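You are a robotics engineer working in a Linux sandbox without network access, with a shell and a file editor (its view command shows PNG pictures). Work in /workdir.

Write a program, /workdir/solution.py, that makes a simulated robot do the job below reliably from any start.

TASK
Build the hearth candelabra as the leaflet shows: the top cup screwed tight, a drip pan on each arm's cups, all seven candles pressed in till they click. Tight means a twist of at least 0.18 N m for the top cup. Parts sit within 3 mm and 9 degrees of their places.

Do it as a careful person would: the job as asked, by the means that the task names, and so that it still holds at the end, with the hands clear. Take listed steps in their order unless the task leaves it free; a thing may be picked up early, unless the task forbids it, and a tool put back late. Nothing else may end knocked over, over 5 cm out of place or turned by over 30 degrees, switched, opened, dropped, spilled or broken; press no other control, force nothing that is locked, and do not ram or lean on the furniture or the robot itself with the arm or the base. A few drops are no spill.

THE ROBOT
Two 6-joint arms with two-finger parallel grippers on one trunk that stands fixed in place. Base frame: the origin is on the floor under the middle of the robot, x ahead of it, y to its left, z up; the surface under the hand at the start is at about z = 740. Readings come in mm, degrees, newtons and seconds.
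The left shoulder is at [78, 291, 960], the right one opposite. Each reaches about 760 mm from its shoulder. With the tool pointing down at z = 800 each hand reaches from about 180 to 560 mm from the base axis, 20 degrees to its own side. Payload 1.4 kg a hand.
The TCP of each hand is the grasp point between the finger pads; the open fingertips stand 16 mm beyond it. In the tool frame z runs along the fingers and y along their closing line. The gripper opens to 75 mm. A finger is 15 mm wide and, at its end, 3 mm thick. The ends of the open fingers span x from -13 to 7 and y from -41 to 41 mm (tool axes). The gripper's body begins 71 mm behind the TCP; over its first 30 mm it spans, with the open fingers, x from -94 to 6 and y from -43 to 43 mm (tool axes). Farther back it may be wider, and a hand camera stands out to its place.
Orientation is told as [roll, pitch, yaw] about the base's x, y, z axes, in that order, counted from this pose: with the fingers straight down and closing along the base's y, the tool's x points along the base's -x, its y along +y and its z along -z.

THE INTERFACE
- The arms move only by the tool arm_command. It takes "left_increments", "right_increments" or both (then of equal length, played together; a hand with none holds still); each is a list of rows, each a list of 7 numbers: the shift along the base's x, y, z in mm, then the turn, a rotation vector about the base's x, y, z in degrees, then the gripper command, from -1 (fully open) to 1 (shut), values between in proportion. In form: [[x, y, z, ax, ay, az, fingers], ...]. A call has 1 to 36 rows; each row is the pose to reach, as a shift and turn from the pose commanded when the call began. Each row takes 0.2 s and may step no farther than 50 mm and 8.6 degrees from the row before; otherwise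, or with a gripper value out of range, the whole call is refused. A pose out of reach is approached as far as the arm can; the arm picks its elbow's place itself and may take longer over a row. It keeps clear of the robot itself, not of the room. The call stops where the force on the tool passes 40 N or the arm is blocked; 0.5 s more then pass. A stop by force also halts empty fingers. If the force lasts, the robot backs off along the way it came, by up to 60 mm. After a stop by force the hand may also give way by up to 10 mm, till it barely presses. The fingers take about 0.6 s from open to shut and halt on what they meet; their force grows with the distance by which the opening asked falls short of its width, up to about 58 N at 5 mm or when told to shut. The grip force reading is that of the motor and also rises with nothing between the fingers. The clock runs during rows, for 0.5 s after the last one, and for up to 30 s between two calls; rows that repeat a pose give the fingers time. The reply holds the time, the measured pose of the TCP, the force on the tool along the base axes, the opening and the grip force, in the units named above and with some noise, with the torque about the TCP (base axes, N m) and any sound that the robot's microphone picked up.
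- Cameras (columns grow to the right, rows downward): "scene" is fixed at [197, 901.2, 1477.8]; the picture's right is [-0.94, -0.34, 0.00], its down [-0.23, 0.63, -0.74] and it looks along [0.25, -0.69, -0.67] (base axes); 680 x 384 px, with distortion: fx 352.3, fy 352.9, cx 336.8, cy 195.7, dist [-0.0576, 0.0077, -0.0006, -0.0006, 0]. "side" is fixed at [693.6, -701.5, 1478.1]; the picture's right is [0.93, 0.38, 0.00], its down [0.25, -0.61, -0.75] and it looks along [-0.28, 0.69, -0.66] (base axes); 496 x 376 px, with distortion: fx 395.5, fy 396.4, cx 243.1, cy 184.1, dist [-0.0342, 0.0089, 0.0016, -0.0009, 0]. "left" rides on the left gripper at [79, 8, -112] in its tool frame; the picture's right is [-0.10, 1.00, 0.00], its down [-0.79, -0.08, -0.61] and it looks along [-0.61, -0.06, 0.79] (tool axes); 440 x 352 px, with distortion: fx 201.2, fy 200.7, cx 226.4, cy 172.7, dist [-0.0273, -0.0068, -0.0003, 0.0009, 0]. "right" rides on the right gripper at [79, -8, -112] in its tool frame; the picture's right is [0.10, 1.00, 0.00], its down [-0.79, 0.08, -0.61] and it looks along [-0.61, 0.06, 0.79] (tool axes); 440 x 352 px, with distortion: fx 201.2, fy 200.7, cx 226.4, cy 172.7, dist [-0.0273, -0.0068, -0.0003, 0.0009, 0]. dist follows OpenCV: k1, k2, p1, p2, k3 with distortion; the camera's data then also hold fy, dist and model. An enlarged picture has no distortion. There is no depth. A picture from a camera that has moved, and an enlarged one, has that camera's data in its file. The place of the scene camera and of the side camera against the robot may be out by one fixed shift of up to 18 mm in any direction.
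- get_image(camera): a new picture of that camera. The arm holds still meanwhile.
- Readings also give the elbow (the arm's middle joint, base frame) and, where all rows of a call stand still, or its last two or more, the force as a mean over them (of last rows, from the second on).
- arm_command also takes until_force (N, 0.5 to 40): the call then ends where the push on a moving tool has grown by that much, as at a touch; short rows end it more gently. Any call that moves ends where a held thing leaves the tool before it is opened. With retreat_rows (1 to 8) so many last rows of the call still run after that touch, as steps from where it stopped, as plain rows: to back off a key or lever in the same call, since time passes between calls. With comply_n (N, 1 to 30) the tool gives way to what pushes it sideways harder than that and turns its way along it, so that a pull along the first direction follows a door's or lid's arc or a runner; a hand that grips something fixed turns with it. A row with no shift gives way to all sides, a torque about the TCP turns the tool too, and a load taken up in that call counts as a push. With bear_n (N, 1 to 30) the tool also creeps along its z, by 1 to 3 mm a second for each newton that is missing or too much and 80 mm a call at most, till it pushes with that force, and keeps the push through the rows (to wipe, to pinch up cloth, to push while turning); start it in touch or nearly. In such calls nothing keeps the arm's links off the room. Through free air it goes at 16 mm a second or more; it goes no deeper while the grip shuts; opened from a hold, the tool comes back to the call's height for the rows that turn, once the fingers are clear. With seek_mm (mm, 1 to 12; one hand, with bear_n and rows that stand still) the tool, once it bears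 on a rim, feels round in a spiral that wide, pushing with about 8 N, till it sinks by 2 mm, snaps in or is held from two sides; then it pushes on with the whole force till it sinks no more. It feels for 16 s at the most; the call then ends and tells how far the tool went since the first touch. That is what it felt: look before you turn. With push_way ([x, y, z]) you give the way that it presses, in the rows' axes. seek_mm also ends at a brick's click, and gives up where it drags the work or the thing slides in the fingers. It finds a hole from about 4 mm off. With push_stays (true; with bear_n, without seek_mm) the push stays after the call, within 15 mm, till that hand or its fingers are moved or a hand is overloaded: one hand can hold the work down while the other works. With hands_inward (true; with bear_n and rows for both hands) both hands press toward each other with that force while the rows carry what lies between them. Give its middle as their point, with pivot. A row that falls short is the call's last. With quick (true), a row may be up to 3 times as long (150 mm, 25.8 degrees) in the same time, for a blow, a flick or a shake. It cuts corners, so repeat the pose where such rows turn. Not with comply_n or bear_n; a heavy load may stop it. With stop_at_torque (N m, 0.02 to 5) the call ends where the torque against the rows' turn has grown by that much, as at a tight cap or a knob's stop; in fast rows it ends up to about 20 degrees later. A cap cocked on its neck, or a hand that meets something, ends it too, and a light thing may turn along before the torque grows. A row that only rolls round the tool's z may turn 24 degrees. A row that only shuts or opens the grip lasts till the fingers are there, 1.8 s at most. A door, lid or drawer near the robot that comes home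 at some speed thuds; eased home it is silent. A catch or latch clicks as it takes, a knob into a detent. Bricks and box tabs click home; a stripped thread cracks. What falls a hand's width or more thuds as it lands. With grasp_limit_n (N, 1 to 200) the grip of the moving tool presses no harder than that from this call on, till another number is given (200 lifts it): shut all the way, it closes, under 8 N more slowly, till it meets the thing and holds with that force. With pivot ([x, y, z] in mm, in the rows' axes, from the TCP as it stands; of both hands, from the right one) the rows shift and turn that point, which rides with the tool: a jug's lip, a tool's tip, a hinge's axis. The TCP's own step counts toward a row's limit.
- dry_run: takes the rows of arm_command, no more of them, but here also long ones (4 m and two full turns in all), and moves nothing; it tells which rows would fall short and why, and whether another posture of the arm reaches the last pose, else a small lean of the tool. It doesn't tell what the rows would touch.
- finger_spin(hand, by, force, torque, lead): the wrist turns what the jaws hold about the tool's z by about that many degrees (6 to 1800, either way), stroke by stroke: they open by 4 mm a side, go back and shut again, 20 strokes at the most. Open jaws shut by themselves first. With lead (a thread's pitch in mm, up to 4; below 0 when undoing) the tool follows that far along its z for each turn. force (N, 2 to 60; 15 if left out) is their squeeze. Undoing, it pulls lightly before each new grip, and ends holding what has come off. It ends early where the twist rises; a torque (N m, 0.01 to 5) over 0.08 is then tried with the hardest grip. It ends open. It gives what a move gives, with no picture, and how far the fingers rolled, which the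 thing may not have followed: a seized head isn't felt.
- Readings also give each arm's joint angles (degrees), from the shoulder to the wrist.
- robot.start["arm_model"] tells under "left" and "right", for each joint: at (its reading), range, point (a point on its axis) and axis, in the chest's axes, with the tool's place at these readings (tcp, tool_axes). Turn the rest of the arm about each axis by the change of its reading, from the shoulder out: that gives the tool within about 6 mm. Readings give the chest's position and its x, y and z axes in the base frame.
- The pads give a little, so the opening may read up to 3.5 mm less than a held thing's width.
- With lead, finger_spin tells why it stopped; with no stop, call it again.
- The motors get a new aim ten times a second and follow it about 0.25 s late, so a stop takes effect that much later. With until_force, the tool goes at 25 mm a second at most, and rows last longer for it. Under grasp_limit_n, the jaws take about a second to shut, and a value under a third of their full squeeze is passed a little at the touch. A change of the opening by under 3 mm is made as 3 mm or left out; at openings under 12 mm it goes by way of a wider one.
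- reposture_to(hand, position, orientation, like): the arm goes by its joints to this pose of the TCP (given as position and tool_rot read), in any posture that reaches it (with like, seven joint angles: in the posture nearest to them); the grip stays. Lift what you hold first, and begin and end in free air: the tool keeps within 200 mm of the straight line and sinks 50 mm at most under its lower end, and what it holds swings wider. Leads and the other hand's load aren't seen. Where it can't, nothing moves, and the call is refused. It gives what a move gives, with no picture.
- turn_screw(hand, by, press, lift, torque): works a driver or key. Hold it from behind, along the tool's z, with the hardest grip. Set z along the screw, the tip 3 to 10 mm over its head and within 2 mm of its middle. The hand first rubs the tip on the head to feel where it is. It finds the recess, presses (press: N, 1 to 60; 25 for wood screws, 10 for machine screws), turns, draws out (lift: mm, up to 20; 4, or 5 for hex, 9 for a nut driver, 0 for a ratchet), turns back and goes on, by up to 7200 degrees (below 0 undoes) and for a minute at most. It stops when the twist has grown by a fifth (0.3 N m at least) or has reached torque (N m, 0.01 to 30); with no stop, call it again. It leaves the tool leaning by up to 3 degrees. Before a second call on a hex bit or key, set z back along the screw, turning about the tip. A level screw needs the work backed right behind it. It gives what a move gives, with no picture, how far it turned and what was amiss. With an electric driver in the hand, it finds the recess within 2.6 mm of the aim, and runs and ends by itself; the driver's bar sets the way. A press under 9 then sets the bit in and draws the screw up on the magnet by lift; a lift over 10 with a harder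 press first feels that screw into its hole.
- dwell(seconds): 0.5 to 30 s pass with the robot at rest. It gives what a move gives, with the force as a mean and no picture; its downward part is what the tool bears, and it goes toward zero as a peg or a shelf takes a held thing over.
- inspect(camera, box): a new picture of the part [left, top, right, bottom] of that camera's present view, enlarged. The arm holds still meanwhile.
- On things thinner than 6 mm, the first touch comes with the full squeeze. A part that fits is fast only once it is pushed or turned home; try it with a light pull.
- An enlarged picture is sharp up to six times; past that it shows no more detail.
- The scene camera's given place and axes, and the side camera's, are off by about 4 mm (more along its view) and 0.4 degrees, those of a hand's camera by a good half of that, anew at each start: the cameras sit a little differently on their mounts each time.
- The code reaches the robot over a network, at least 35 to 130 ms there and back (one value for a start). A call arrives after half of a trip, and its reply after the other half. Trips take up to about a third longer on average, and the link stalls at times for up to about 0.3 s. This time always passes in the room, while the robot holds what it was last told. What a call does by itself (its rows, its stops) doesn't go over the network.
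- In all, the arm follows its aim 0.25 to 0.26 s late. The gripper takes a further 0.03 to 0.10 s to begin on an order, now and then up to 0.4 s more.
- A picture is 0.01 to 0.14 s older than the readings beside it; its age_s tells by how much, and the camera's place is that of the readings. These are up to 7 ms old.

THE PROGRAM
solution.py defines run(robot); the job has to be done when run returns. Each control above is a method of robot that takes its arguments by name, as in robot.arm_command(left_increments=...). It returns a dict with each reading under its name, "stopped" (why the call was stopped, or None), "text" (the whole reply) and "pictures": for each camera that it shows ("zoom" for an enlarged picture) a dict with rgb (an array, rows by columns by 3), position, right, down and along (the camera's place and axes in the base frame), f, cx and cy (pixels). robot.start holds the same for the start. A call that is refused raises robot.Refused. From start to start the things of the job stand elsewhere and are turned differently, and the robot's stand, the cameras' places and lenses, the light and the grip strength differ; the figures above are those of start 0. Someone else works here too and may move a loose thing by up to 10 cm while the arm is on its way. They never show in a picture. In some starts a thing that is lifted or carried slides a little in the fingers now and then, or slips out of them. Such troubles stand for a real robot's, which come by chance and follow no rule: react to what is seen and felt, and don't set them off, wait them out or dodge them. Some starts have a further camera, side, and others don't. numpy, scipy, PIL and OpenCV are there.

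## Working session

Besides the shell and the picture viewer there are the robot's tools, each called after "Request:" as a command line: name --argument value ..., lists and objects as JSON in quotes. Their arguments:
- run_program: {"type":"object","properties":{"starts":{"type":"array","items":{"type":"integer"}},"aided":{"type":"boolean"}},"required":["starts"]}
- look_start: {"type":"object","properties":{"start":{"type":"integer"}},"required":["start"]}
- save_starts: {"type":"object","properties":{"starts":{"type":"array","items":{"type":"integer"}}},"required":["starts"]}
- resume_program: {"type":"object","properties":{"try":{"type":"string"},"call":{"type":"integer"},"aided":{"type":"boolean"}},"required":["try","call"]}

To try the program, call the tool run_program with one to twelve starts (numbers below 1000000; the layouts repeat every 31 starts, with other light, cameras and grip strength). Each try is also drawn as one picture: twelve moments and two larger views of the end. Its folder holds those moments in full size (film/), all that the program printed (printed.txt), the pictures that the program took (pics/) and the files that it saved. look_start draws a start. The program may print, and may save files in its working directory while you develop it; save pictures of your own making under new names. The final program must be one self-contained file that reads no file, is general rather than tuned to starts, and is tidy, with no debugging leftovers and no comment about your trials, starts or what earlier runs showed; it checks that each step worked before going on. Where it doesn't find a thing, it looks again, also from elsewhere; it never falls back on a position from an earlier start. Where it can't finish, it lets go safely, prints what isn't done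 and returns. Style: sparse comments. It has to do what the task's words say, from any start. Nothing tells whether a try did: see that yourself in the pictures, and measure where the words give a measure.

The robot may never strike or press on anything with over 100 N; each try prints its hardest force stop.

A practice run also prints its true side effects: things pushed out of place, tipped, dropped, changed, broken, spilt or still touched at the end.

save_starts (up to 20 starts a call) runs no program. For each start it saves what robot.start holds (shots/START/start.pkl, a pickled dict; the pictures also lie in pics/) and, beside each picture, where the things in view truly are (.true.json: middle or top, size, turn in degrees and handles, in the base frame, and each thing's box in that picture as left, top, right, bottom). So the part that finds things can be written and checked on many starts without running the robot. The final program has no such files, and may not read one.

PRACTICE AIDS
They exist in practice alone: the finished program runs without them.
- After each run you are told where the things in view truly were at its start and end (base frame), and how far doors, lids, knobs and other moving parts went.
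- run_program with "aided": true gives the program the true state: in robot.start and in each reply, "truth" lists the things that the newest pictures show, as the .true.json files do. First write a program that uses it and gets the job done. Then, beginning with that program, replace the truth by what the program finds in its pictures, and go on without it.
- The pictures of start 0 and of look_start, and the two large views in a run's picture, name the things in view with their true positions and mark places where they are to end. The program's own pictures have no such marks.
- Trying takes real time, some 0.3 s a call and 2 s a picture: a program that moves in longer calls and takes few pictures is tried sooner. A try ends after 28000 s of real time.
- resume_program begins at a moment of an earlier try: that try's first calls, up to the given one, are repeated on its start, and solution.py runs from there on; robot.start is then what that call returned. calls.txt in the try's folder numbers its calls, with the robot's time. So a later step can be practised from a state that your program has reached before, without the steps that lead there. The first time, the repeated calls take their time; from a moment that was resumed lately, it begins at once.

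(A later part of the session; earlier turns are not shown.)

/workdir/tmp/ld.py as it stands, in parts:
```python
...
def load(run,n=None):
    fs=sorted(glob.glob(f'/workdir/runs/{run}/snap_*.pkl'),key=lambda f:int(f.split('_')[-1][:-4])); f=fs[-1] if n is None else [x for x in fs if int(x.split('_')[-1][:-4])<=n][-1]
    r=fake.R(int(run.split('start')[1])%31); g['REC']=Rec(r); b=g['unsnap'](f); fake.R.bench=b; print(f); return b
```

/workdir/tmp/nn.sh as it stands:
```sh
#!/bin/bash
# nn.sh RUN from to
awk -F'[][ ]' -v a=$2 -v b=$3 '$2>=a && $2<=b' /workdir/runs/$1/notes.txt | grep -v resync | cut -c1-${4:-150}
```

```bash
cd /workdir && cat src/i_scan.py src/j_handle.py
```

```text
# ---------------------------------------------------------------- finding things on the table

COLOURS = {"wood": [RACK, FULL_RACK], "brass": [FOOT, *ARMS, CUP, PAN, SLEEVE], "pale": [CANDLE]}
AREAS = {"wood": (3000, 40000), "brass": (200, 9000), "pale": (250, 5000)}
# From where to look: the bearing (outward) and distance from the shoulder, the height, the tool's turn and its lean.
OUTLOOKS = [(20, 340, 1050, 0, 15), (0, 340, 980, 40, 0), (-30, 300, 980, 75, -15), (-30, 260, 980, 30, 0),
            (-30, 460, 980, -40, 15), (30, 380, 1020, 40, 15), (-5, 440, 1000, 0, 15), (-45, 300, 980, 10, 0),
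            (-25, 500, 1030, 0, 30), (15, 220, 980, 0, 0), (5, 460, 1010, -25, 25), (-20, 380, 1100, 0, 30)]


def in_sight(hand, pic, kind, T):
    """The share of a thing that is in the picture and not behind the gripper."""
    points = apply(T, kind.skin)
    return np.mean(pic.sees(points) & ~hidden(points, pic.eye, gripper_solids(round(hand.width)), hand.pose))


def resting_poses(kind, tilt, pic, pixel):
    """A thing's poses, all round, with its most striking spot on a pixel."""
    period = 360 if tilt == 90 or kind in ARMS else 360 // len(kind.spins)
    for yaw in (0,) if kind.round and tilt != 90 else range(0, period, 10):
        T = resting(kind, pose((0, 0, 0), about("z", yaw) @ about("y", tilt)))
        spot = apply(T, kind.spot)
        yield shifted(T, pic.on_level(pixel, spot[2]) - spot)


def agreement(pic, mask, solids, T, blockers):
    """How well the patches of a mask and some solids cover each other."""
    model, shown = cover(pic, [(solids, T)]), mask.astype(np.uint8)
    cv2.drawContours(shown, cv2.findContours(shown, cv2.RETR_EXTERNAL, cv2.CHAIN_APPROX_SIMPLE)[0], -1, 1, -1)
    near = morph(model, cv2.MORPH_DILATE, min(8 * pic.scale(T[:3, 3]), 30)) & ~cover(pic, blockers)
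    return (near & model & (shown > 0)).sum() / ((near & (model | (shown > 0))).sum() + 1)


def best_match(bench, hand, pic, colour, choices):
    """The (kind, fit) that explains a picture best among choices of (kind, poses), or None."""
    blockers, masks = bench.blockers(hand, pic), colour_masks(pic, hand.table_tint)
    shape, rough = ~masks["table"], []
    occupied = morph(shape, cv2.MORPH_DILATE, 4).astype(np.float32)
    for kind, poses in choices:
        found = [(score * sample(occupied, pic.project(points[pic.sees(points)])[None]).mean() ** 2, T, kind)
                 for score, T in search(pic, kind.solids, poses, 60 if colour == "wood" else 15, blockers, 3)
                 for points in [apply(T, kind.skin)] if pic.sees(points).any()]
        rough += sorted(found, key=lambda item: -item[0])[:1]
    best, most = None, 0
    for _, T, kind in sorted(rough, key=lambda item: -item[0])[:5]:
        spread = bench.belief.spread(hand.camera.errors(apply(T, kind.spot)))
        spread += np.diag(vec(4, 4, 0, 6 * (kind is PAN), 6 * (kind is PAN), 4) ** 2)
        fit = locate(pic, kind.solids, T, kind.spot, spread, blockers, kind.round, 10)
        agreed = [agreement(pic, shape, kind.solids, fit.T, blockers),
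                  agreement(pic, shape if colour == "wood" else masks[colour], kind.patches, fit.T, blockers)]
        say("    match", kind.name, round(T[2, 2]), _, fit.support, *agreed)
        if fit.support > (0.58 if colour == "wood" else 0.45) and min(agreed) > 0.7 and fit.support + sum(agreed) > most:
            best, most = (RACK if kind is FULL_RACK else kind, fit), fit.support + sum(agreed)
    return best


def identify(bench, hand, wide, pixel, colour):
    """Looks closely at a patch of colour, and adds the thing that it turns out to be."""
    pic = hand.zoom([wide.on_level(pixel, TABLE + 20)], 150 if colour == "wood" else 65)
    kinds = [kind for kind in COLOURS[colour] if kind is not ARMS[1]]
    match = pic and best_match(bench, hand, pic, colour, [(kind, list(resting_poses(kind, tilt, wide, pixel)))
                                                          for kind in kinds for tilt in kind.tilts])
    if match and match[0] in ARMS:
        cup = match[1].T @ pose(match[0].spot)
        choices = [(kind, cup @ spun((-4, -2, 0, 2, 4)) @ pose(-kind.spot)) for kind in ARMS]
        choices = [(kind, poses) for kind, poses in choices if in_sight(hand, wide, kind, poses[2]) > 0.85]
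        pic = choices and hand.zoom(apply(choices[0][1][2], choices[0][0].skin), 15)
        match = pic and best_match(bench, hand, pic, colour, choices)
    if not match or match[0] not in bench.missing() or in_sight(hand, wide, match[0], match[1].T) < 0.6:
        return
    kind, fit = match
    thing = bench.add(kind, resting(kind, fit.T), sigma=MOVED + ON_TABLE)
    terms = against(thing, hand.camera, apply(thing.pose, kind.spot))
    if not bench.believe(pic, terms, thing.pose, kind.spot, fit):
        # A pan may lie propped on something.
        bench.belief.doubt(thing, JOLTED * (kind is PAN), 1.0)
        if not bench.believe(pic, terms, thing.pose, kind.spot, fit):
            bench.forget(thing)
    if kind is RACK and thing in bench.things:
        count_candles(bench, hand, thing)
    say("  found", kind.name, thing in bench.things, thing.middle)


def count_candles(bench, hand, rack):
    eye = apply(inv(rack.pose), hand.camera.pose[:3, 3])
    for hole in sorted(RACK_HOLES, key=lambda hole: np.linalg.norm(hole - eye)):
        T = rack.pose @ pose(hole)
        if CANDLE in bench.missing() and all(apart(t.pose, T) > 15 for t in bench.things):
            candle = bench.add(CANDLE, T, rack, SEATED)
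            if not bench.measure(hand, candle, least=0.55):
                bench.forget(candle)


def scan(bench, hand):
    """Takes a wide picture, forgets the things that are gone from it and looks for those that are missing."""
    pic = hand.view()
    gripper = morph(cover(pic, bench.blockers(hand, pic)[:1]), cv2.MORPH_DILATE, 4)
    if hand.table_tint is None:
        x, y, _ = np.moveaxis(pic.on_level(np.dstack(np.indices(gripper.shape)[::-1]), TABLE), 2, 0)
        hand.table_tint = np.median(tints(pic)[~gripper & (np.abs(x - 450) < 150) & (np.abs(y) < 450)], 0)
    masks = colour_masks(pic, hand.table_tint)
    table = morph(masks["table"], cv2.MORPH_OPEN, 2) & ~gripper
    for thing in [t for t in bench.things if t.parent is None and in_sight(hand, pic, t.kind, t.pose) > 0.6]:
        if deviation(bench.belief.spread(against(thing, hand.camera, thing.middle))) > 3:
            bench.measure(hand, thing)
            pic.T = hand.camera.pose
        own = cover(pic, [(thing.kind.solids, thing.pose)]) & ~gripper
        bare = (own & table).sum() / (own.sum() + 1)
        if bare > 0.3 and not any(t.seat for t in bench.things if t.root is thing):
            if bare > 0.7 or not bench.measure(hand, thing, unsettled(thing)):
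                bench.forget(thing)
            pic.T = hand.camera.pose
    for rack in bench.of(RACK):
        if in_sight(hand, pic, RACK, raised(rack.pose, 70)) > 0.6:
            count_candles(bench, hand, rack)
    inside, cut = filled(pic, [b for b in blobs(table) if len(b) > 400][:1]), gripper.copy()
    cut[[0, -1]] = cut[:, [0, -1]] = True
    for colour, kinds in COLOURS.items():
        if colour == "pale" and (bench.table_edges is None or RACK in bench.missing()):
            break
        racked = [(CANDLE.solids, rack.pose @ pose(hole)) for rack in bench.of(RACK) for hole in RACK_HOLES]
        known = cover(pic, bench.blockers(hand, pic) + racked * (colour == "pale"))
        mask = morph(masks[colour], cv2.MORPH_CLOSE, 8 if colour == "wood" else 1)
        for blob in blobs(mask & ~morph(known, cv2.MORPH_DILATE, 3)):
            area = len(blob) / pic.scale(pic.on_level(blob.mean(0), TABLE)) ** 2
            if (set(kinds) & bench.missing() and AREAS[colour][0] < area < AREAS[colour][1]
                    and share(inside, blob) > 0.4 and share(cut, blob) < 0.01
                    and share(cover(pic, bench.blockers(hand, pic)[1:]), blob) < 0.5):
                say("  seed", colour, pic.on_level(blob.mean(0), TABLE + 15), area)
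                identify(bench, hand, pic, blob.mean(0), colour)
                pic.T = hand.camera.pose
    if deviation(bench.belief.spread(hand.camera.errors(pic.on_level(pic.centre, TABLE)))) < 12:
        return [(pic, table, masks["pale"] & ~gripper)]
    return []


def chart(bench, views):
    """Finds the table's edges, and puts up sloping walls where something pale, like the leaflet, stands at its back."""
    cells = np.dstack([*np.meshgrid(np.arange(100, 900, 10), np.arange(-900, 1000, 10)), np.full((190, 80), TABLE)])
    table, blocked = np.zeros((2, 190, 80), bool)
    for pic, table_pixels, pale in views:
        known = morph(cover(pic, [(t.kind.solids, t.pose) for t in bench.things]), cv2.MORPH_DILATE, 8)
        for grid, mask in ((table, table_pixels), (blocked, morph(pale & ~known, cv2.MORPH_OPEN, 2))):
            grid |= pic.sees(cells) & (sample(mask.astype(np.float32), pic.project(cells)) > 0.9)
    if not blobs(table):
        raise Trouble("the table isn't found")
    columns, rows = blobs(table)[0].T
    bench.table_edges = ConvexHull(cells[rows, columns, :2]).equations
    behind = cells[morph(blocked & ~table, cv2.MORPH_OPEN, 1) & (cells[..., 0] > 600)]
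    for y in range(-600, 801, 50):
        strip = behind[np.abs(behind[:, 1] - y) <= 25, 0]
        if len(strip):
            bench.walls.append((pose((strip.min(), y, TABLE), about("y", 20)) @ pose((150, 0, 0)), vec(150, 25, 260), 0.0))


def look_from(bench, hand, outlook):
    azimuth, radius, height, yaw, lean = outlook
    p = shoulder(hand.side) * [1, 1, 0] + radius * heading(azimuth * SIDE[hand.side]) + height * UP
    T = tool_pose(p, (azimuth + yaw) * SIDE[hand.side], lean)
    bench.park(bench.other(hand))
    if not bench.is_free(hand, T, 25):
        return []
    hand.opening = 75.0
    bench.travel(hand, T)
    return scan(bench, hand)


def look_back(bench, hand):
    """Scans the place where a hand has been at work."""
    T = raised(hand.pose, np.clip(TABLE + 170 - hand.pose[2, 3], 0, 90))
    with contextlib.suppress(Trouble):
        if bench.is_free(hand, T, 20):
            bench.travel(hand, T)
            hand.fingers(75)
    scan(bench, hand)


def survey(bench, hands):
    """Looks from one place after another as long as something is missing; the first time it also charts the table."""
    first, views = bench.table_edges is None, []
    for batch in (OUTLOOKS[:4], OUTLOOKS[4:8], OUTLOOKS[8:]):
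        for hand, outlook in itertools.product(hands, batch):
            if bench.missing() or first and outlook in OUTLOOKS[:4]:
                views += look_from(bench, hand, outlook)
    if first:
        chart(bench, views)


def look_round(bench, thing, loose):
    """Measures a thing from other places, till it is seen."""
    skin, options = apply(thing.pose, thing.kind.skin), []
    for hand, yaw, lean in itertools.product(bench.hands, (0, -40, 40), (0, 20, 40, 60)):
        T = tool_pose(thing.middle, bearing(thing.middle - shoulder(hand.side)) + yaw, lean) @ pose((-30, 0, -130))
        if bench.is_free(hand, T, 25):
            eye = apply(T, hand.camera.T[:3, 3])
            behind = [hidden(skin, eye, t.kind.solids, t.pose) for t in bench.things if t is not thing]
            options.append((np.any(behind, 0).mean() + 0.1 * (hand is not bench.hands[0]), hand, T))
    for _, hand, T in sorted(options, key=lambda option: option[0])[:3]:
        bench.park(bench.other(hand))
        bench.travel(hand, T)
        if bench.measure(hand, thing, loose):
            return True
    return False
# ---------------------------------------------------------------- taking and putting down

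def unsettled(thing):
    """The doubts to allow when a thing isn't quite where it is expected; a round one can't show the foot's turn."""
    root = thing.root
    if root.kind is FOOT and thing.kind not in ARMS:
        return {root: SHIFTED * [1, 1, 0, 0, 0, 0]}
    return {root: JOLTED if root.kind.round else SHIFTED}


def approach(bench, hand, thing, T, rise, opening):
    """Brings a hand over the pose in which it is to take a thing, and looks closely at that from there."""
    thing.tries.append((hand, T[:3, :3]))
    bench.park(bench.other(hand))
    hand.opening = opening
    bench.travel(hand, raised(T, rise))
    bench.belief.doubt(thing.root, ON_TABLE * [0.2, 0.2, 0, 0, 0, 0.3], 1.0)
    if not bench.measure(hand, thing, unsettled(thing)):
        if thing.seat is None and not any(t.seat for t in bench.things if t.root is thing):
            bench.forget(thing)
        raise Trouble(f"the {thing.kind.name} isn't where it was")


def grip(bench, thing, plan):
    hand, width, name = plan.hand, plan.grasp.width, thing.kind.name
    hold, rise = inv(thing.pose @ plan.spin) @ plan.take, hover_over(thing, plan.take)
    approach(bench, hand, thing, plan.take, rise, width + plan.grasp.room)
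    T = thing.pose @ plan.spin @ hold
    if apart(T, plan.take) > 12 or np.linalg.norm(twist_to(T, np.zeros(3), plan.take)[3:]) > 8:
        raise Trouble(f"the {name} has moved")
    hand.reach(raised(T, rise - 8), 3)
    hand.reach(T, 2, 4)
    if hand.pose[2, 3] > T[2, 3] + 3:
        hand.slide(raised(T, -2), 2)
    hand.fingers(0, grasp_limit_n=200)
    if not width - 5 < hand.width < width + 3:
        hand.fingers(width + plan.grasp.room)
        raise Trouble(f"the {name} isn't in the fingers")
    thing.origin = None if thing.parent else thing.pose
    bench.attach(thing, thing.pose @ plan.spin, hand, IN_HAND)
    thing.T[1, 3] -= apply(thing.T, thing.kind.middle)[1]
    hand.held, hand.held_width, hand.heard = thing, width, ""


def pick(bench, thing, plan):
    grip(bench, thing, plan)
    thing.seat = None
    plan.hand.slide(raised(plan.hand.pose, 40), 5)
    bench.measure(plan.hand, thing, {thing: SLID})


def carry(bench, hand, target):
    """Takes the held thing to hover over the place that suits the hand best, and gives that place."""
    thing = hand.held
    merits = bench.puts(hand, target, inv(thing.T), hand.held_width, bench.space())
    if merits.max() == -np.inf:
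        raise Trouble(f"the {thing.kind.name} can't be put down as it is held")
    place = target.places[merits.argmax()]
    bench.travel(hand, target.frame @ at_height(place, target.hover) @ inv(thing.T))
    return place


def look_at_held(bench, hand):
    """Measures how the held thing sits now: it may have slid in the fingers, or swung between them."""
    thing = hand.held
    bench.belief.doubt(thing, IN_HAND / 3, 1.0)
    return any(bench.measure(hand, thing, {thing: loose}, least=least) for loose, least in ((SLID, 0.55), (SWUNG, 0.45)))


def let_go(bench, hand, T, parent=None, sigma=ON_TABLE):
    thing, hand.held = hand.held, None
    bench.attach(thing, T, parent, sigma)
    hand.send([hand.q] * 3)
    hand.fingers(hand.held_width + FINGER_ROOM)


def set_down(bench, hand, target):
    thing = hand.held
    place = carry(bench, hand, target)
    look_at_held(bench, hand)
    hand.reach(raised(place, 12) @ inv(thing.T), 2.5)
    down = raised(place, -1.5) @ inv(thing.T)
    down = raised(down, max(lacking(hand, down, hand.width) - 3, 0))
    hand.slide(down, 3)
    if apart(hand.pose, down) > 3:
        hand.settle(down, 3, 2)
    let_go(bench, hand, resting(thing.kind, thing.pose))
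    leave(bench, hand, thing)


def leave(bench, hand, thing):
    hand.slide(raised(hand.pose, hover_over(thing, hand.pose)))
    if not bench.measure(hand, thing, unsettled(thing)):
        bench.forget(thing)
        raise Trouble(f"the {thing.kind.name} isn't where it was put")


def move(bench, thing, target):
    plan = bench.plan(thing, target)
    if plan is None:
        raise Trouble(f"the {thing.kind.name} can't be moved")
    say("MOVE", thing.kind.name, thing.middle, "to", target.places[0, :3, 3], plan.hand.side, plan.merit, plan.grasp.cost)
    pick(bench, thing, plan)
    set_down(bench, plan.hand, target)
    thing.tries.clear()
```

```bash
cd /workdir && cat src/k_stage.py
```

```text
# ---------------------------------------------------------------- the leaflet's design

Seat = collections.namedtuple("Seat", "name kind holder x z yaw mouth tolerance")


def leaflet():
    """The seats in the order of the steps. A part's underside meets its holder at the height `mouth`."""
    seats, z = [], ROSETTE_TOP
    for n, arm in enumerate(ARMS):
        seats += [Seat(f"sleeve {n + 1}", SLEEVE, FOOT, 0, z, 0, ROD_TOP, 2.0),
                  Seat(arm.name, arm, FOOT, 0, z + SLEEVE_HEIGHT, 60 * n, ROD_TOP, 1.2)]
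        z += SLEEVE_HEIGHT + HUB_HEIGHT
    ends = [(arm, end * ARM_SPANS[arm.name]) for arm in ARMS for end in (-1, 1)]
    return [*seats, Seat("top cup", CUP, FOOT, 0, z, 0, ROD_TOP, 0.6),
            *(Seat(f"drip pan on the {arm.name}", PAN, arm, x, FLANGE_TOP, 0, SOCKET_TOP, 0.8) for arm, x in ends),
            *(Seat(f"candle on the {arm.name}", CANDLE, arm, x, SOCKET_FLOOR, 0, SOCKET_TOP, 1.2) for arm, x in ends),
            Seat("candle in the top cup", CANDLE, CUP, 0, CUP_FLOOR, 0, CUP_TOP, 1.2)]


SEATS = leaflet()


def place_of(seat):
    return pose((seat.x, 0, seat.z)) @ spun(seat.yaw)


def ghosts_at(site):
    """The finished candelabra with its foot at a pose."""
    frames, ghosts = {FOOT: site}, [Thing(FOOT, site)]
    for seat in SEATS:
        frames[seat.kind] = frames[seat.holder] @ place_of(seat)
        ghosts.append(Thing(seat.kind, frames[seat.kind]))
    return ghosts


# ---------------------------------------------------------------- making room on the table

@contextlib.contextmanager
def supposing(thing, T):
    before = thing.T, thing.parent
    thing.T, thing.parent = T, None
    try:
        yield
    finally:
        thing.T, thing.parent = before


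def shadow(*things):
    """Points that fill what the things cover when seen from above."""
    return np.concatenate([apply(t.pose, t.kind.middle + k * (t.kind.skin[::3] - t.kind.middle))[:, :2]
                           for t in things for k in (1, 0.6, 0.25)])


def gap_between(things, others):
    return cKDTree(shadow(*others)).query(shadow(*things))[0].min()


def spans(points):
    """How far points lie from the left and from the right shoulder's axis."""
    return np.array([np.linalg.norm(points[..., :2] - shoulder(side)[:2], axis=-1) for side in SIDE])


def table_target(kind, T, lean=0.0):
    """Where a part can't be set down level, it may be let go while it still leans by so much."""
    tilts = np.unique(np.linspace(-lean, lean, 7))
    places = T @ kind.spins @ pose((0, 0, 0), about("y", tilts))[:, None]
    places = raised(places, TABLE - apply(places, kind.skin)[..., 2].min(-1))
    return Target(None, places, T[2, 3] + 30, np.abs(tilts)[:, None] / 8)


def stops_for(bench, thing, ghosts, tilt):
    """Free places on the table, as poses and targets, the handiest first."""
    kind = thing.kind
    taken = cKDTree(shadow(*(t for t in [*bench.things, *ghosts] if t is not thing)))
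    spots = np.array([(x, y, TABLE) for x in range(240, 521, 20) for y in range(-600, 601, 20)], float)
    room, reach = taken.query(spots[:, :2])[0] - min(kind.radius, 45), spans(spots)
    costs = (np.abs(reach - 340).min(0) + 0.15 * np.linalg.norm(spots - thing.middle, axis=1)
             + 2 * np.maximum(70 - room, 0))
    chosen, lean = [], 16 * (tilt == 0 and not thing.upright and kind is not CANDLE)
    if kind is PAN and thing.parent in bench.hands:
        lean = 45
    for k in np.argsort(costs):
        if room[k] < 20 or any(np.linalg.norm(spots[k] - c) < 55 for c in chosen) or not bench.on_table(spots[k], 45):
            continue
        chosen.append(spots[k])
        out = bearing(spots[k] - shoulder(list(SIDE)[reach[:, k].argmin()]))
        for yaw in (0, 180, 40, -40, 140, -140, 90, -90) if tilt == 90 else (0,) if kind.round else (0, 30, -30, 60, -60, 90):
            T = resting(kind, pose(spots[k], about("z", out + yaw) @ about("y", tilt)) @ pose(-kind.middle))
            points = shadow(Thing(kind, T))
            if taken.query(points)[0].min() > 20 and bench.on_table(points, 15):
                yield T, table_target(kind, T, lean)
        if len(chosen) == 16:
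            return


def next_stop(bench, thing, is_good, ghosts):
    """The first of at most two stops on the table that bring a thing to a good place; None if there is none."""
    last = []
    for T, stop in stops_for(bench, thing, ghosts, 0):
        with supposing(thing, T):
            if not is_good():
                continue
        if bench.plan(thing, stop, slack=np.inf):
            return stop
        last.append(stop)
        if len(last) == 8:
            break
    for T, stop in stops_for(bench, thing, ghosts, 90 if not thing.upright else 0) if last else ():
        if bench.plan(thing, stop, slack=np.inf):
            with supposing(thing, T):
                if any(bench.plan(thing, second, slack=np.inf) for second in last[:3]):
                    return stop
    return None


def loose_parts(bench):
    return [t for t in bench.things if t.parent is None and t.kind not in (FOOT, RACK)]


def stays_handy(bench, thing, ghosts):
    """Whether a thing can still be taken with room to spare when the candelabra has been built so far."""
    ghosts = [g for g in ghosts if g.kind is not CANDLE and (g.kind is not PAN or thing.kind is PAN)]
    others = [t for t in loose_parts(bench) + bench.of(FOOT) if t is not thing]
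    free, hemmed = bench.plan(thing, None, (), others), bench.plan(thing, None, ghosts, others)
    return gap_between([thing], ghosts) > 12 and (not free or bool(hemmed) and hemmed.merit > min(free.merit - 0.6, -1.2))


def drags(bench, pan, ghosts):
    """Ways for the shut fingertips to pull a pan by its hole to where it can be taken, as (merit, hand, tool poses)."""
    taken = cKDTree(shadow(*(t for t in [*bench.things, *ghosts] if t is not pan)))
    start, space = vec(*pan.middle[:2], TABLE), bench.space([pan])
    yaw, lean, roll = np.array(list(itertools.product((-30, 0, 30), range(20, 61, 10), range(-90, 91, 30)))).T
    for steps, angle in itertools.product((2, 4, 6, 8), range(0, 360, 30)):
        track = start + 30 * np.arange(steps + 1)[:, None] * heading(angle)
        if taken.query(track[1:, :2])[0].min() < 38 or not bench.on_table(track[-1], 45):
            continue
        with supposing(pan, pose(track[-1])):
            plan = bench.plan(pan, ghosts=ghosts)
        for hand in bench.hands if plan else ():
            out = bearing(track - shoulder(hand.side))[:, None]
            poses = tool_pose(track[:, None], out + yaw, lean) @ spun(roll) @ pose((0, 0, -13))
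            poses = raised(poses, lacking(hand, poses, 0))
            merits = np.min([bench.merits(hand, T, 25, 0, space) for T in poses], 0)
            merits -= (lean / 50) ** 2 + pan.failures_with(hand, poses[0])
            if merits.max() > -np.inf:
                yield merits.max() + plan.merit - steps / 8, hand, poses[:, merits.argmax()]


def drag(bench, pan, ghosts):
    """Pulls a pan that neither hand can take to a better place; False if there is no way to."""
    _, hand, poses = max(drags(bench, pan, ghosts), key=lambda way: way[0], default=(0, None, None))
    if hand is None:
        return False
    say("DRAG", pan.middle, poses[-1, :3, 3], hand.side, _, poses[0, :3, :3].ravel())
    before = pan.pose
    approach(bench, hand, pan, poses[0], 35, 0.0)
    if apart(before, pan.pose) > 12:
        raise Trouble("the drip pan has moved")
    poses = shifted(poses, (pan.pose - before)[:3, 3])
    hand.reach(raised(poses[0], 20), 3)
    hand.slide(raised(poses[0], -5), 3)
    before = hand.pose
    hand.follow([q for a, b in zip(poses, poses[1:]) for q in between(hand.joints(a), hand.joints(b), 6)], push=2.0)
    bench.attach(pan, shifted(pan.pose, 0.92 * (hand.pose - before)[:3, 3] * [1, 1, 0]))
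    leave(bench, hand, pan)
    return True


def make_room(bench, ghosts):
    """Moves the parts that are out of reach, or that the candelabra would hem in, as far as they can be moved now."""
    for pan in [t for t in loose_parts(bench) if t.kind is PAN]:
        if not bench.plan(pan, without=loose_parts(bench) + bench.of(FOOT), slack=np.inf):
            drag(bench, pan, ghosts)
    for _ in range(12):
        stops = ((thing, next_stop(bench, thing, functools.partial(stays_handy, bench, thing, ghosts), ghosts))
                 for thing in loose_parts(bench) if not stays_handy(bench, thing, ghosts))
        thing, stop = next(((thing, stop) for thing, stop in stops if stop), (None, None))
        if stop is None:
            return
        move(bench, thing, stop)


def clear_way(bench, thing, ghosts):
    """Moves one of the loose things that keep both hands from a part; False if that doesn't help."""
    in_way = [t for t in bench.things if t is not thing and t.seat is None and t.kind not in (FOOT, RACK)
              and gap_between([t], [thing]) < 250]
    best = bench.plan(thing, without=in_way)

    def opens(without):
        plan = bench.plan(thing, without=without)
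        return plan is not None and plan.merit > best.merit - 0.8

    if best is None:
        return False
    for t in sorted(in_way, key=lambda t: -gap_between([t], [thing])):
        if opens([other for other in in_way if other is not t]):
            in_way.remove(t)
    for t in in_way:
        rest = [other for other in in_way if other is not t]
        stop = next_stop(bench, t, lambda: opens(rest) and stays_handy(bench, t, ghosts), ghosts)
        if stop:
            move(bench, t, stop)
            return True
    return False


# ---------------------------------------------------------------- a site for the foot

SCREWING_REACH = 400.0


def strain(hand, points):
    """What the least lean costs with which a hand gets at each of some points."""
    leans = np.arange(0, 76, 5)
    T = tool_pose(points[..., None, :], bearing(points - shoulder(hand.side))[..., None], leans)
    return np.where(joint_margin(hand.joints(T)) > 8, (leans / 30) ** 2, 9).min(-1)


def site_cost(bench, site, others):
    """How ill a pose of the foot suits both arms and the things on the table; `others` maps them to their shadows."""
    star, rack = ghosts_at(site), bench.of(RACK)[0]
    candles = np.array([g.T[:3, 3] for g in star if g.kind is CANDLE])
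    reach = spans(site[:3, 3])
    threading = reach[sum(spans(t.middle) for t in others if t.kind in ARMS).argmin()]
    cost = (max(reach.min() - 380, 0) / 20) ** 2 + (max(threading - 400, 0) / 20) ** 2
    cost += (np.maximum(260 - candles[:, 0], 0) ** 2).sum() / 35 ** 2
    strains = np.array([strain(hand, np.r_[[rack.middle], candles] + 105 * UP) for hand in bench.hands])
    direct, handed = np.maximum(strains[:, :1], strains[:, 1:]).min(0), strains[:, 1:].min(0) + 3
    cost += 0.4 * np.minimum(direct, handed).sum()
    outline = shadow(*(g for g in star if g.kind is not CANDLE))[::5]
    for thing, points in others.items():
        gap = points.query(outline)[0].min()
        if thing is rack:
            cost += (max(90 - gap, 0) / 25) ** 2 + 100 * (gap < 15)
        else:
            cost += np.clip((40 - gap) / 25, 0, 1) * (1.5 if thing.kind in ARMS else 0.5)
    return cost


def sites(bench):
    """Poses for the foot within good reach of both arms, the best first."""
    foot = bench.of(FOOT)[0]
    others = {t: cKDTree(shadow(t)) for t in loose_parts(bench) + bench.of(RACK)}
    spots = [p for p in itertools.product(range(290, 431, 15), range(-120, 181, 20), [TABLE]) if bench.on_table(p, 73)]
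    options = [(1.0, pose(p) @ spun(yaw)) for p in spots for yaw in range(0, 180, 15)]
    options += [(0.0, foot.pose @ spun(yaw)) for yaw in (0, 60, 120)]
    options = [(cost + site_cost(bench, T, others), T) for cost, T in options
               if spans(T[:3, 3]).min() < SCREWING_REACH]
    say("SITES", [(round(float(c), 1), T[:2, 3], round(bearing(T[:3, 0]))) for c, T in sorted(options, key=lambda option: option[0])[:3]])
    return [T for _, T in sorted(options, key=lambda option: option[0])]


def place_foot(bench):
    """Clears a site and puts the foot there, with its x axis along the long arm to come."""
    foot = bench.of(FOOT)[0]
    for site in sites(bench)[:40]:
        ghosts, target = ghosts_at(site), table_target(FOOT, site)
        in_way = [t for t in loose_parts(bench) if gap_between([t], ghosts[:1]) < 15]
        stays = apart(site, foot.pose) < 0.1
        if not stays and not (bench.plan(foot, target, without=in_way, slack=np.inf)
                              and all(bench.plan(t, slack=np.inf) for t in in_way)):
            continue
        make_room(bench, ghosts)
        if not stays:
            if any(gap_between([t], ghosts[:1]) < 10 for t in loose_parts(bench)):
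                continue
            move(bench, foot, target)
        foot.T = foot.T @ spun(60 * round(wrap(bearing(site[:3, 0]) - bearing(foot.pose[:3, 0])) / 60))
        foot.home = True
        make_room(bench, ghosts_at(foot.pose))
        return
    raise Trouble("there is no place for the foot")
```

```bash
cd /workdir && tmp/nn.sh 036_start320 90 102 170 | grep -v "match\|seed" | tail -16; echo ....; tmp/nn.sh 036_start320 112 121 170 | grep -v "match\|seed"| tail -12; echo ...; tmp/nn.sh 036_start320 150 180 170 | grep -v "match\|seed" | tail -40; echo ....; tmp/nn.sh 036_start313 278 298 170 | grep -v "match\|seed" | tail -24
```

```text
[90 140s]   fit drip pan sup 0.82 n 577 d [-0.4  0.1 -0.2 -0.3 -0.  -0. ] sd [11.9 11.6  1.5  0.4  0.4  5. ]
[90 140s] MOVE top cup [260.64 176.65 755.7 ] to [300.   540.   744.19] left -10.14 7.78
[92 146s]     travel r [ 250. -520.  990.] err [ 3.7 -1.7  3.1 -0.8 -0.6  0.3] F [ 0. -0.  0.]
[94 154s]     travel l [264. 176. 801.] err [ 0.7  0.5  1.5  0.1 -0.5  0.5] F [-2. -1.  1.]
[95 154s]   fit top cup sup 0.72 n 631 d [ 4.7 -2.2 -1.1  0.   0.   0.1] sd [4.2 3.1 2.3 0.4 0.5 1.6]
[96 155s]     slide l [265. 175. 793.] err [ 2.2  0.4 -1.2  0.   0.2  0.2] F [-0. -1. -1.]
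[97 158s]     slide l [265. 175. 761.] err [-2.2  0.7 -1.   0.1  0.5  0.1] F [-0. -0. -1.]
[98 162s]     settle l [265. 175. 761.] err [-0.6  0.7  1.1 -0.1  0.1 -0.1] F [-1.  0.  0.]
[99 163s]     fingers l 0 w 34.30
[100 165s]     fingers l 61.00 w 61.30
[100 165s] TROUBLE the top cup isn't in the fingers
[101 166s]     fingers l 61.00 w 61.30
[102 168s]     slide l [265. 175. 802.] err [ 4.2 -0.8  2.8 -0.2 -1.3 -0.1] F [ 0.  1. -1.]
....
[112 174s]   fit drip pan sup 0.58 n 366 d [ 0.4 -2.2 -0.4 -0.1  0.1 -0. ] sd [ 3.5  3.3  0.4  0.1  0.1 14.7]
[113 174s]   fit rack sup 0.84 n 327 d [ 0.2 -0.5 -0.8 -0.1  0.2 -0.3] sd [3.4 3.5 0.4 0.1 0.1 1.1]
[114 174s]   fit drip pan sup 0.75 n 236 d [-1.9 -0.6  0.4 -0.2  0.1 -0. ] sd [ 4.2  3.4  0.6  0.1  0.1 18.8]
[115 174s]   fit drip pan sup 0.67 n 189 d [-0.6  0.2 -0.  -0.   0.  -0. ] sd [ 3.3  3.5  0.4  0.1  0.1 18.5]
[116 174s]   fit drip pan sup 0.64 n 342 d [-1.4 -1.  -0.2 -0.2  0.1 -0. ] sd [ 3.5  3.4  0.3  0.1  0.1 19.8]
[116 174s] SITES [(4.8, array([320., 100.]), 60), (4.9, array([350.,  80.]), 30), (5.0, array([350.,  80.]), 90)]
[116 174s] MOVE top cup [262.34 175.55 755.7 ] to [300.   540.   744.19] left -11.04 7.78
[118 185s]     travel l [266. 175. 801.] err [-2.2  0.  -1.4  0.   0.4 -0.1] F [-1.  0. -1.]
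[119 185s]   fit top cup sup 0.56 n 623 d [-4.1 -2.5 -1.3 -0.  -0.  -8.4] sd [4.6 4.1 1.7 0.2 0.5 1.9]
[120 185s]   fit top cup sup 0.71 n 407 d [-4.2 -2.2 -1.1  0.   0.  -9.1] sd [13.1 12.9  5.2  8.   8.  10.2]
[120 185s] TROUBLE the top cup has moved
[121 187s]     fingers l 61.00 w 61.00
...
[150 245s]     travel r [ 250. -520.  990.] err [-0.2  0.3  0.7 -0.2 -0.3 -0.1] F [-0. -1. -0.]
[152 253s]     travel l [261. 172. 805.] err [ 1.   0.8  1.5 -0.2 -0.4  0.6] F [-1.  1. -0.]
[153 253s]   fit top cup sup 0.75 n 584 d [-1.2 -1.  -0.2 -0.1 -0.1 -0.2] sd [4.9 4.4 1.9 4.5 5.6 1.9]
[154 254s]     slide l [260. 171. 797.] err [-2.2  0.3 -2.   0.2  0.4  0. ] F [ 1. -1. -0.]
[155 258s]     settle l [260. 171. 797.] err [ 0.4 -0.7  2.2 -0.2 -0.3  0.1] F [ 0.  0. -0.]
[156 261s]     slide l [260. 171. 765.] err [-5.   2.9 -1.6  0.4  1.1  0.2] F [-2.  2.  2.]
[158 269s]     settle l [260. 171. 765.] err [ 0.6 -0.3 -0.  -0.1 -0.1 -0.4] F [ 0. -0. -0.]
[159 271s]     fingers l 0 w 34.20
[160 272s]     fingers l 61.00 w 61.20
[160 272s] TROUBLE the top cup isn't in the fingers
[161 273s]     fingers l 61.00 w 61.20
[162 276s]     slide l [261. 170. 805.] err [ 4.7 -1.5  3.  -0.4 -0.8  0. ] F [0. 0. 0.]
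[164 280s]     travel l [266. 169. 898.] err [ 1.7 -0.3 -0.1 -0.3 -0.6  0. ] F [-1. -1.  0.]
[165 281s]     fingers l 75 w 75.00
[167 281s]   fit foot sup 0.70 n 437 d [ 0.4  1.5  0.2 -0.4 -0.2 -0.2] sd [5.  5.5 5.5 0.5 0.7 1.5]
[168 281s]   fit drip pan sup 0.65 n 285 d [ 1.1  0.9 -0.7 -0.   0.   0. ] sd [5.3 4.  2.  0.2 0.2 5.3]
[169 281s]   fit top cup sup 0.70 n 461 d [ 1.2  0.6  0.1  0.1  0.  -6. ] sd [4.  3.7 1.5 4.3 5.4 1.1]
[170 281s]   fit sleeve sup 0.85 n 209 d [ 0.4  0.4  0.3  0.   0.1 -0. ] sd [ 3.4  3.4  0.7  0.1  0.2 19.5]
[171 281s]   fit sleeve sup 0.82 n 286 d [-0.3  0.2 -0.   0.1  0.2 -0. ] sd [ 3.3  3.3  0.5  0.1  0.2 19.1]
[172 281s]   fit drip pan sup 0.63 n 423 d [ 0.9 -0.5 -0.4 -0.1  0.  -0. ] sd [ 3.3  3.3  0.5  0.1  0.2 19.4]
[173 281s]   fit drip pan sup 0.55 n 368 d [ 1.3 -0.7 -0.5 -0.1  0.1  0. ] sd [ 3.4  3.3  0.4  0.1  0.1 14.7]
[174 281s]   fit rack sup 0.84 n 325 d [ 1.6 -0.7 -0.8 -0.   0.1  0.2] sd [3.3 3.4 0.4 0.1 0.1 1.1]
[175 281s]   fit drip pan sup 0.73 n 234 d [ 1.8  0.2  0.1 -0.2  0.1 -0. ] sd [ 3.7  3.7  0.6  0.1  0.1 18.6]
[176 281s]   fit drip pan sup 0.52 n 55 d [ 0.3  2.6 -0.1 -0.   0.  -0. ] sd [4.1 4.3 0.5 0.1 0.1 5.1]
[177 281s]   fit drip pan sup 0.63 n 343 d [ 0.3 -0.7 -0.2 -0.1 -0.  -0. ] sd [ 3.2  3.3  0.4  0.1  0.1 19.3]
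[177 281s] SITES [(4.9, array([320., 100.]), 60), (4.9, array([350.,  80.]), 30), (5.0, array([350.,  80.]), 90)]
[177 281s] MOVE top cup [258.36 174.12 754.59] to [300.   540.   744.19] left -10.22 8.25
[179 293s]     travel l [263. 173. 803.] err [-0.2  0.1 -1.3  0.1  0.1 -0.1] F [1. 1. 0.]
[180 293s]   fit top cup sup 0.70 n 669 d [-1.6  0.2  1.   0.2  0.2 -0.4] sd [3.1 2.6 1.7 2.  2.8 1.6]
....
[279 522s]     travel l [535. 334. 801.] err [ 2.4 -2.3  5.6 -0.3 -0.4 -0.4] F [-2.  0.  1.]
[280 522s]   fit top cup sup 0.76 n 603 d [-1.9  1.9  0.3  0.3  0.2 -0.2] sd [4.4 4.4 1.6 0.4 0.5 1.9]
[281 524s]     slide l [534. 335. 793.] err [ 0.1 -1.7  2.7  0.  -0.1 -0.3] F [-2.  0.  0.]
[282 528s]     settle l [534. 335. 793.] err [-2.  -0.5 -1.4 -0.1  0.5 -0.1] F [-1.  0. -0.]
[283 531s]     slide l [534. 335. 761.] err [ 0.5 -1.1  3.9 -0.2 -0.1 -0.1] F [-1. -1. -0.]
[284 535s]     settle l [534. 335. 761.] err [ 0.6 -0.2 -0.5  0.1 -0.  -0.1] F [ 3.  0. -1.]
[285 536s]     fingers l 0 w 34.40
[286 537s]     fingers l 61.00 w 61.30
[286 537s] TROUBLE the top cup isn't in the fingers
[287 538s]     fingers l 61.00 w 61.30
[288 541s]     slide l [534. 335. 801.] err [-0.9  0.5 -5.1  0.1  0.5  0. ] F [ 3. -1. -1.]
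[290 541s]   fit top cup sup 0.78 n 611 d [ 6.   1.8 -0.4  0.   0.  -7.9] sd [4.8 4.8 3.7 0.4 0.7 1.1]
[290 541s]   GATED
[290 541s] MOVE top cup [536.84 333.48 755.7 ] to [380.   420.   744.19] left -12.10 8.25
[292 545s]     travel l [534. 335. 801.] err [-3.1 -1.1 -7.7 -0.2  1.   0. ] F [-2. -0. -1.]
[293 545s]   fit top cup sup 0.77 n 601 d [ 5.8  1.4 -0.7  0.1  0.1 -8. ] sd [5.2 5.2 3.7 0.5 0.7 1.9]
[294 547s]     slide l [537. 337. 793.] err [-3.8  0.  -5.8  0.1  0.7  0.3] F [-0.  0. -0.]
[296 555s]     settle l [537. 337. 793.] err [-0.1  0.  -2.1 -0.   0.   0. ] F [ 3.  0. -0.]
[297 557s]     slide l [537. 337. 761.] err [ 1.7 -0.6  5.9 -0.1 -0.9 -0. ] F [-1.  0.  0.]
```

```bash
cd /workdir && python3 -c "import pyflakes" ; python3 -c "import pycodestyle"; python3 --version; python3 - <<'P'
import json,glob
d=json.load(open(glob.glob('shots/3/pics/*scene.true.json')[0]))
print(d.keys() if isinstance(d,dict) else type(d)); print({k:v for k,v in d.items() if k!='things'}); print(d['things'][2]); print(set(t['name'] for t in d['things']))
P
```

```text
Python 3.13.15
dict_keys(['time_s', 'things'])
{'time_s': 0.0}
{'name': 'long iron arm', 'centre': [467.0, 531.0, 760.0], 'size': [306.0, 36.0, 40.0], 'yaw': 1.0, 'tilt': 0, 'foot_top_z': [740.0, 780.0], 'box': [220, 94, 296, 158]}
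{'drip pan', 'medium iron arm', 'dinner candle', 'brass sleeve', 'short iron arm', 'long iron arm', 'top cup', 'candelabra foot'}Traceback (most recent call last):
  File "<string>", line 1, in <module>
    import pyflakes
ModuleNotFoundError: No module named 'pyflakes'
Traceback (most recent call last):
  File "<string>", line 1, in <module>
    import pycodestyle
ModuleNotFoundError: No module named 'pycodestyle'
```

```bash
cd /workdir && tmp/nn.sh 036_start320 181 200 170 | grep -v "match\|seed" | head -18; echo ....; tmp/nn.sh 036_start313 298 312 170 | grep -v "match\|seed" | head -14; echo; grep -h -A12 -E "MOVE (top cup|sleeve).* (7|8|9|10)\.[0-9]+$" runs/029_*/notes.txt runs/031_*/notes.txt runs/033_*/notes.txt runs/036_*/notes.txt | grep -E "MOVE|fingers . 0 " | cut -c1-130 | head -50
```

```text
[181 294s]     slide l [262. 173. 796.] err [-2.   1.  -1.7 -0.1  0.6  0.2] F [-1.  1. -0.]
[182 297s]     slide l [262. 173. 764.] err [-1.4  0.4 -0.3 -0.1  0.3  0.1] F [-1. -1. -1.]
[183 298s]     fingers l 0 w 29.10
[184 301s]     slide l [261. 174. 803.] err [ 3.3 -0.6  1.8 -0.1 -0.9 -0.1] F [ 0. -0. -0.]
[185 301s]   fit top cup sup 0.76 n 702 d [ 0.7 -3.7  1.9  5.2  0.6 -0.6] sd [0.9 2.1 2.2 3.  1.5 1.6]
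[188 311s]     travel l [299. 545. 793.] err [ 1.8  2.6  3.9  0.8 -0.8 -0.6] F [ 1.  2. -2.]
[189 311s]   fit top cup sup 0.80 n 911 d [-0.1 -0.1  0.1 -0.1  0.1  0. ] sd [0.3 0.7 0.8 1.  0.6 1.5]
[190 313s]     slide l [299. 545. 776.] err [-0.2 -0.7 -0.   0.1 -0.4 -0.5] F [-1. -1. -1.]
[191 316s]     slide l [299. 545. 762.] err [ 1.9  2.8  4.7  0.8 -0.8 -0.4] F [-0. -0.  1.]
[193 324s]     settle l [299. 545. 762.] err [ 0.1  0.8  4.5  0.  -0.2  0. ] F [-0. -1.  0.]
[195 326s]     fingers l 47.00 w 47.20
[196 328s]     slide l [299. 546. 807.] err [ 1.6  2.6 -6.8  0.2 -0.   0.1] F [ 0. -1. -0.]
[197 328s]   fit top cup sup 0.73 n 404 d [-0.3  1.5  2.9  0.4  0.4  0. ] sd [12.2 11.4  2.9  0.7  0.6  5. ]
[197 328s] MOVE sleeve [339.37  98.37 753.98] to [360. 460. 740.] left -0.21 0.00
[200 340s]     travel l [339.  98. 802.] err [ 1.  -0.7  0.1 -0.4 -0.3  0.9] F [-1.  1.  1.]
....
[299 565s]     settle l [537. 337. 761.] err [ 2.2 -1.   2.1 -0.2 -0.3 -0.1] F [-2.  1. -1.]
[300 567s]     fingers l 0 w 29.20
[301 570s]     slide l [539. 336. 803.] err [ 1.2  0.6 -2.5  0.  -0.1  0.1] F [-0.  0. -2.]
[302 570s]   fit top cup sup 0.72 n 738 d [ 0.2 -0.7 -0.2  1.5  0.   1.2] sd [0.7 2.1 2.3 3.  1.5 1.5]
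[304 576s]     travel l [381. 423. 789.] err [-1.6 -1.8 -2.6 -0.2  0.6  0. ] F [-1. -1. -2.]
[305 576s]   fit top cup sup 0.80 n 814 d [ 0.  -0.   0.1 -0.  -0.  -0. ] sd [0.4 0.7 0.8 1.  0.7 1.5]
[306 578s]     slide l [381. 423. 775.] err [ 4.5  2.   3.9  0.8 -0.9  0. ] F [ 1.  2. -0.]
[307 582s]     settle l [381. 423. 775.] err [ 1.7  0.9  0.8  0.3 -0.3 -0. ] F [ 1.  1. -2.]
[308 584s]     slide l [381. 423. 762.] err [-1.4 -1.1  3.1 -0.2  0.1  0.1] F [-2. -2. -1.]
[310 592s]     settle l [381. 423. 762.] err [ 0.1 -1.1  3.4 -0.4  0.1  0.1] F [-0.  0. -1.]
[312 595s]     fingers l 47.00 w 47.20

[135 201s] MOVE top cup [382.39 156.99 755.7 ] to [400.   260.   744.19] left -11.78 8.78
[144 228s]     fingers l 0 w 34.30
[147 234s] MOVE top cup [382.8  157.09 755.68] to [400.   260.   744.19] left -12.80 8.78
[154 252s]     fingers l 0 w 34.30
[157 257s] MOVE top cup [381.98 158.51 755.68] to [400.   260.   744.19] left -13.38 8.78
[163 271s]     fingers l 0 w 34.30
[166 276s] MOVE top cup [381.89 159.39 755.68] to [400.   260.   744.19] left -14.21 8.25
[172 291s]     fingers l 0 w 32.40
[399 794s] MOVE top cup [ 588.98 -111.47  755.63] to [ 400.   -400.    744.19] right -10.51 8.25
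[412 835s]     fingers r 0 w 29.20
[124 181s] MOVE top cup [332.74  79.17 755.7 ] to [ 300.   -560.    744.19] right -10.38 7.78
[134 210s]     fingers r 0 w 31.20
[277 513s] MOVE top cup [537.86 332.53 755.7 ] to [380.   420.   744.19] left -11.16 8.25
[285 536s]     fingers l 0 w 34.40
[290 541s] MOVE top cup [536.84 333.48 755.7 ] to [380.   420.   744.19] left -12.10 8.25
[300 567s]     fingers l 0 w 29.20
[290 557s] MOVE top cup [552.54 372.59 755.7 ] to [400.   320.   744.19] left -11.98 8.78
[298 579s]     fingers l 0 w 29.10
[90 140s] MOVE top cup [260.64 176.65 755.7 ] to [300.   540.   744.19] left -10.14 7.78
[99 163s]     fingers l 0 w 34.30
[116 174s] MOVE top cup [262.34 175.55 755.7 ] to [300.   540.   744.19] left -11.04 7.78
[148 238s] MOVE top cup [258.41 174.46 754.79] to [300.   540.   744.19] left -11.57 8.78
[159 271s]     fingers l 0 w 34.20
[177 281s] MOVE top cup [258.36 174.12 754.59] to [300.   540.   744.19] left -10.22 8.25
[183 298s]     fingers l 0 w 29.10
```

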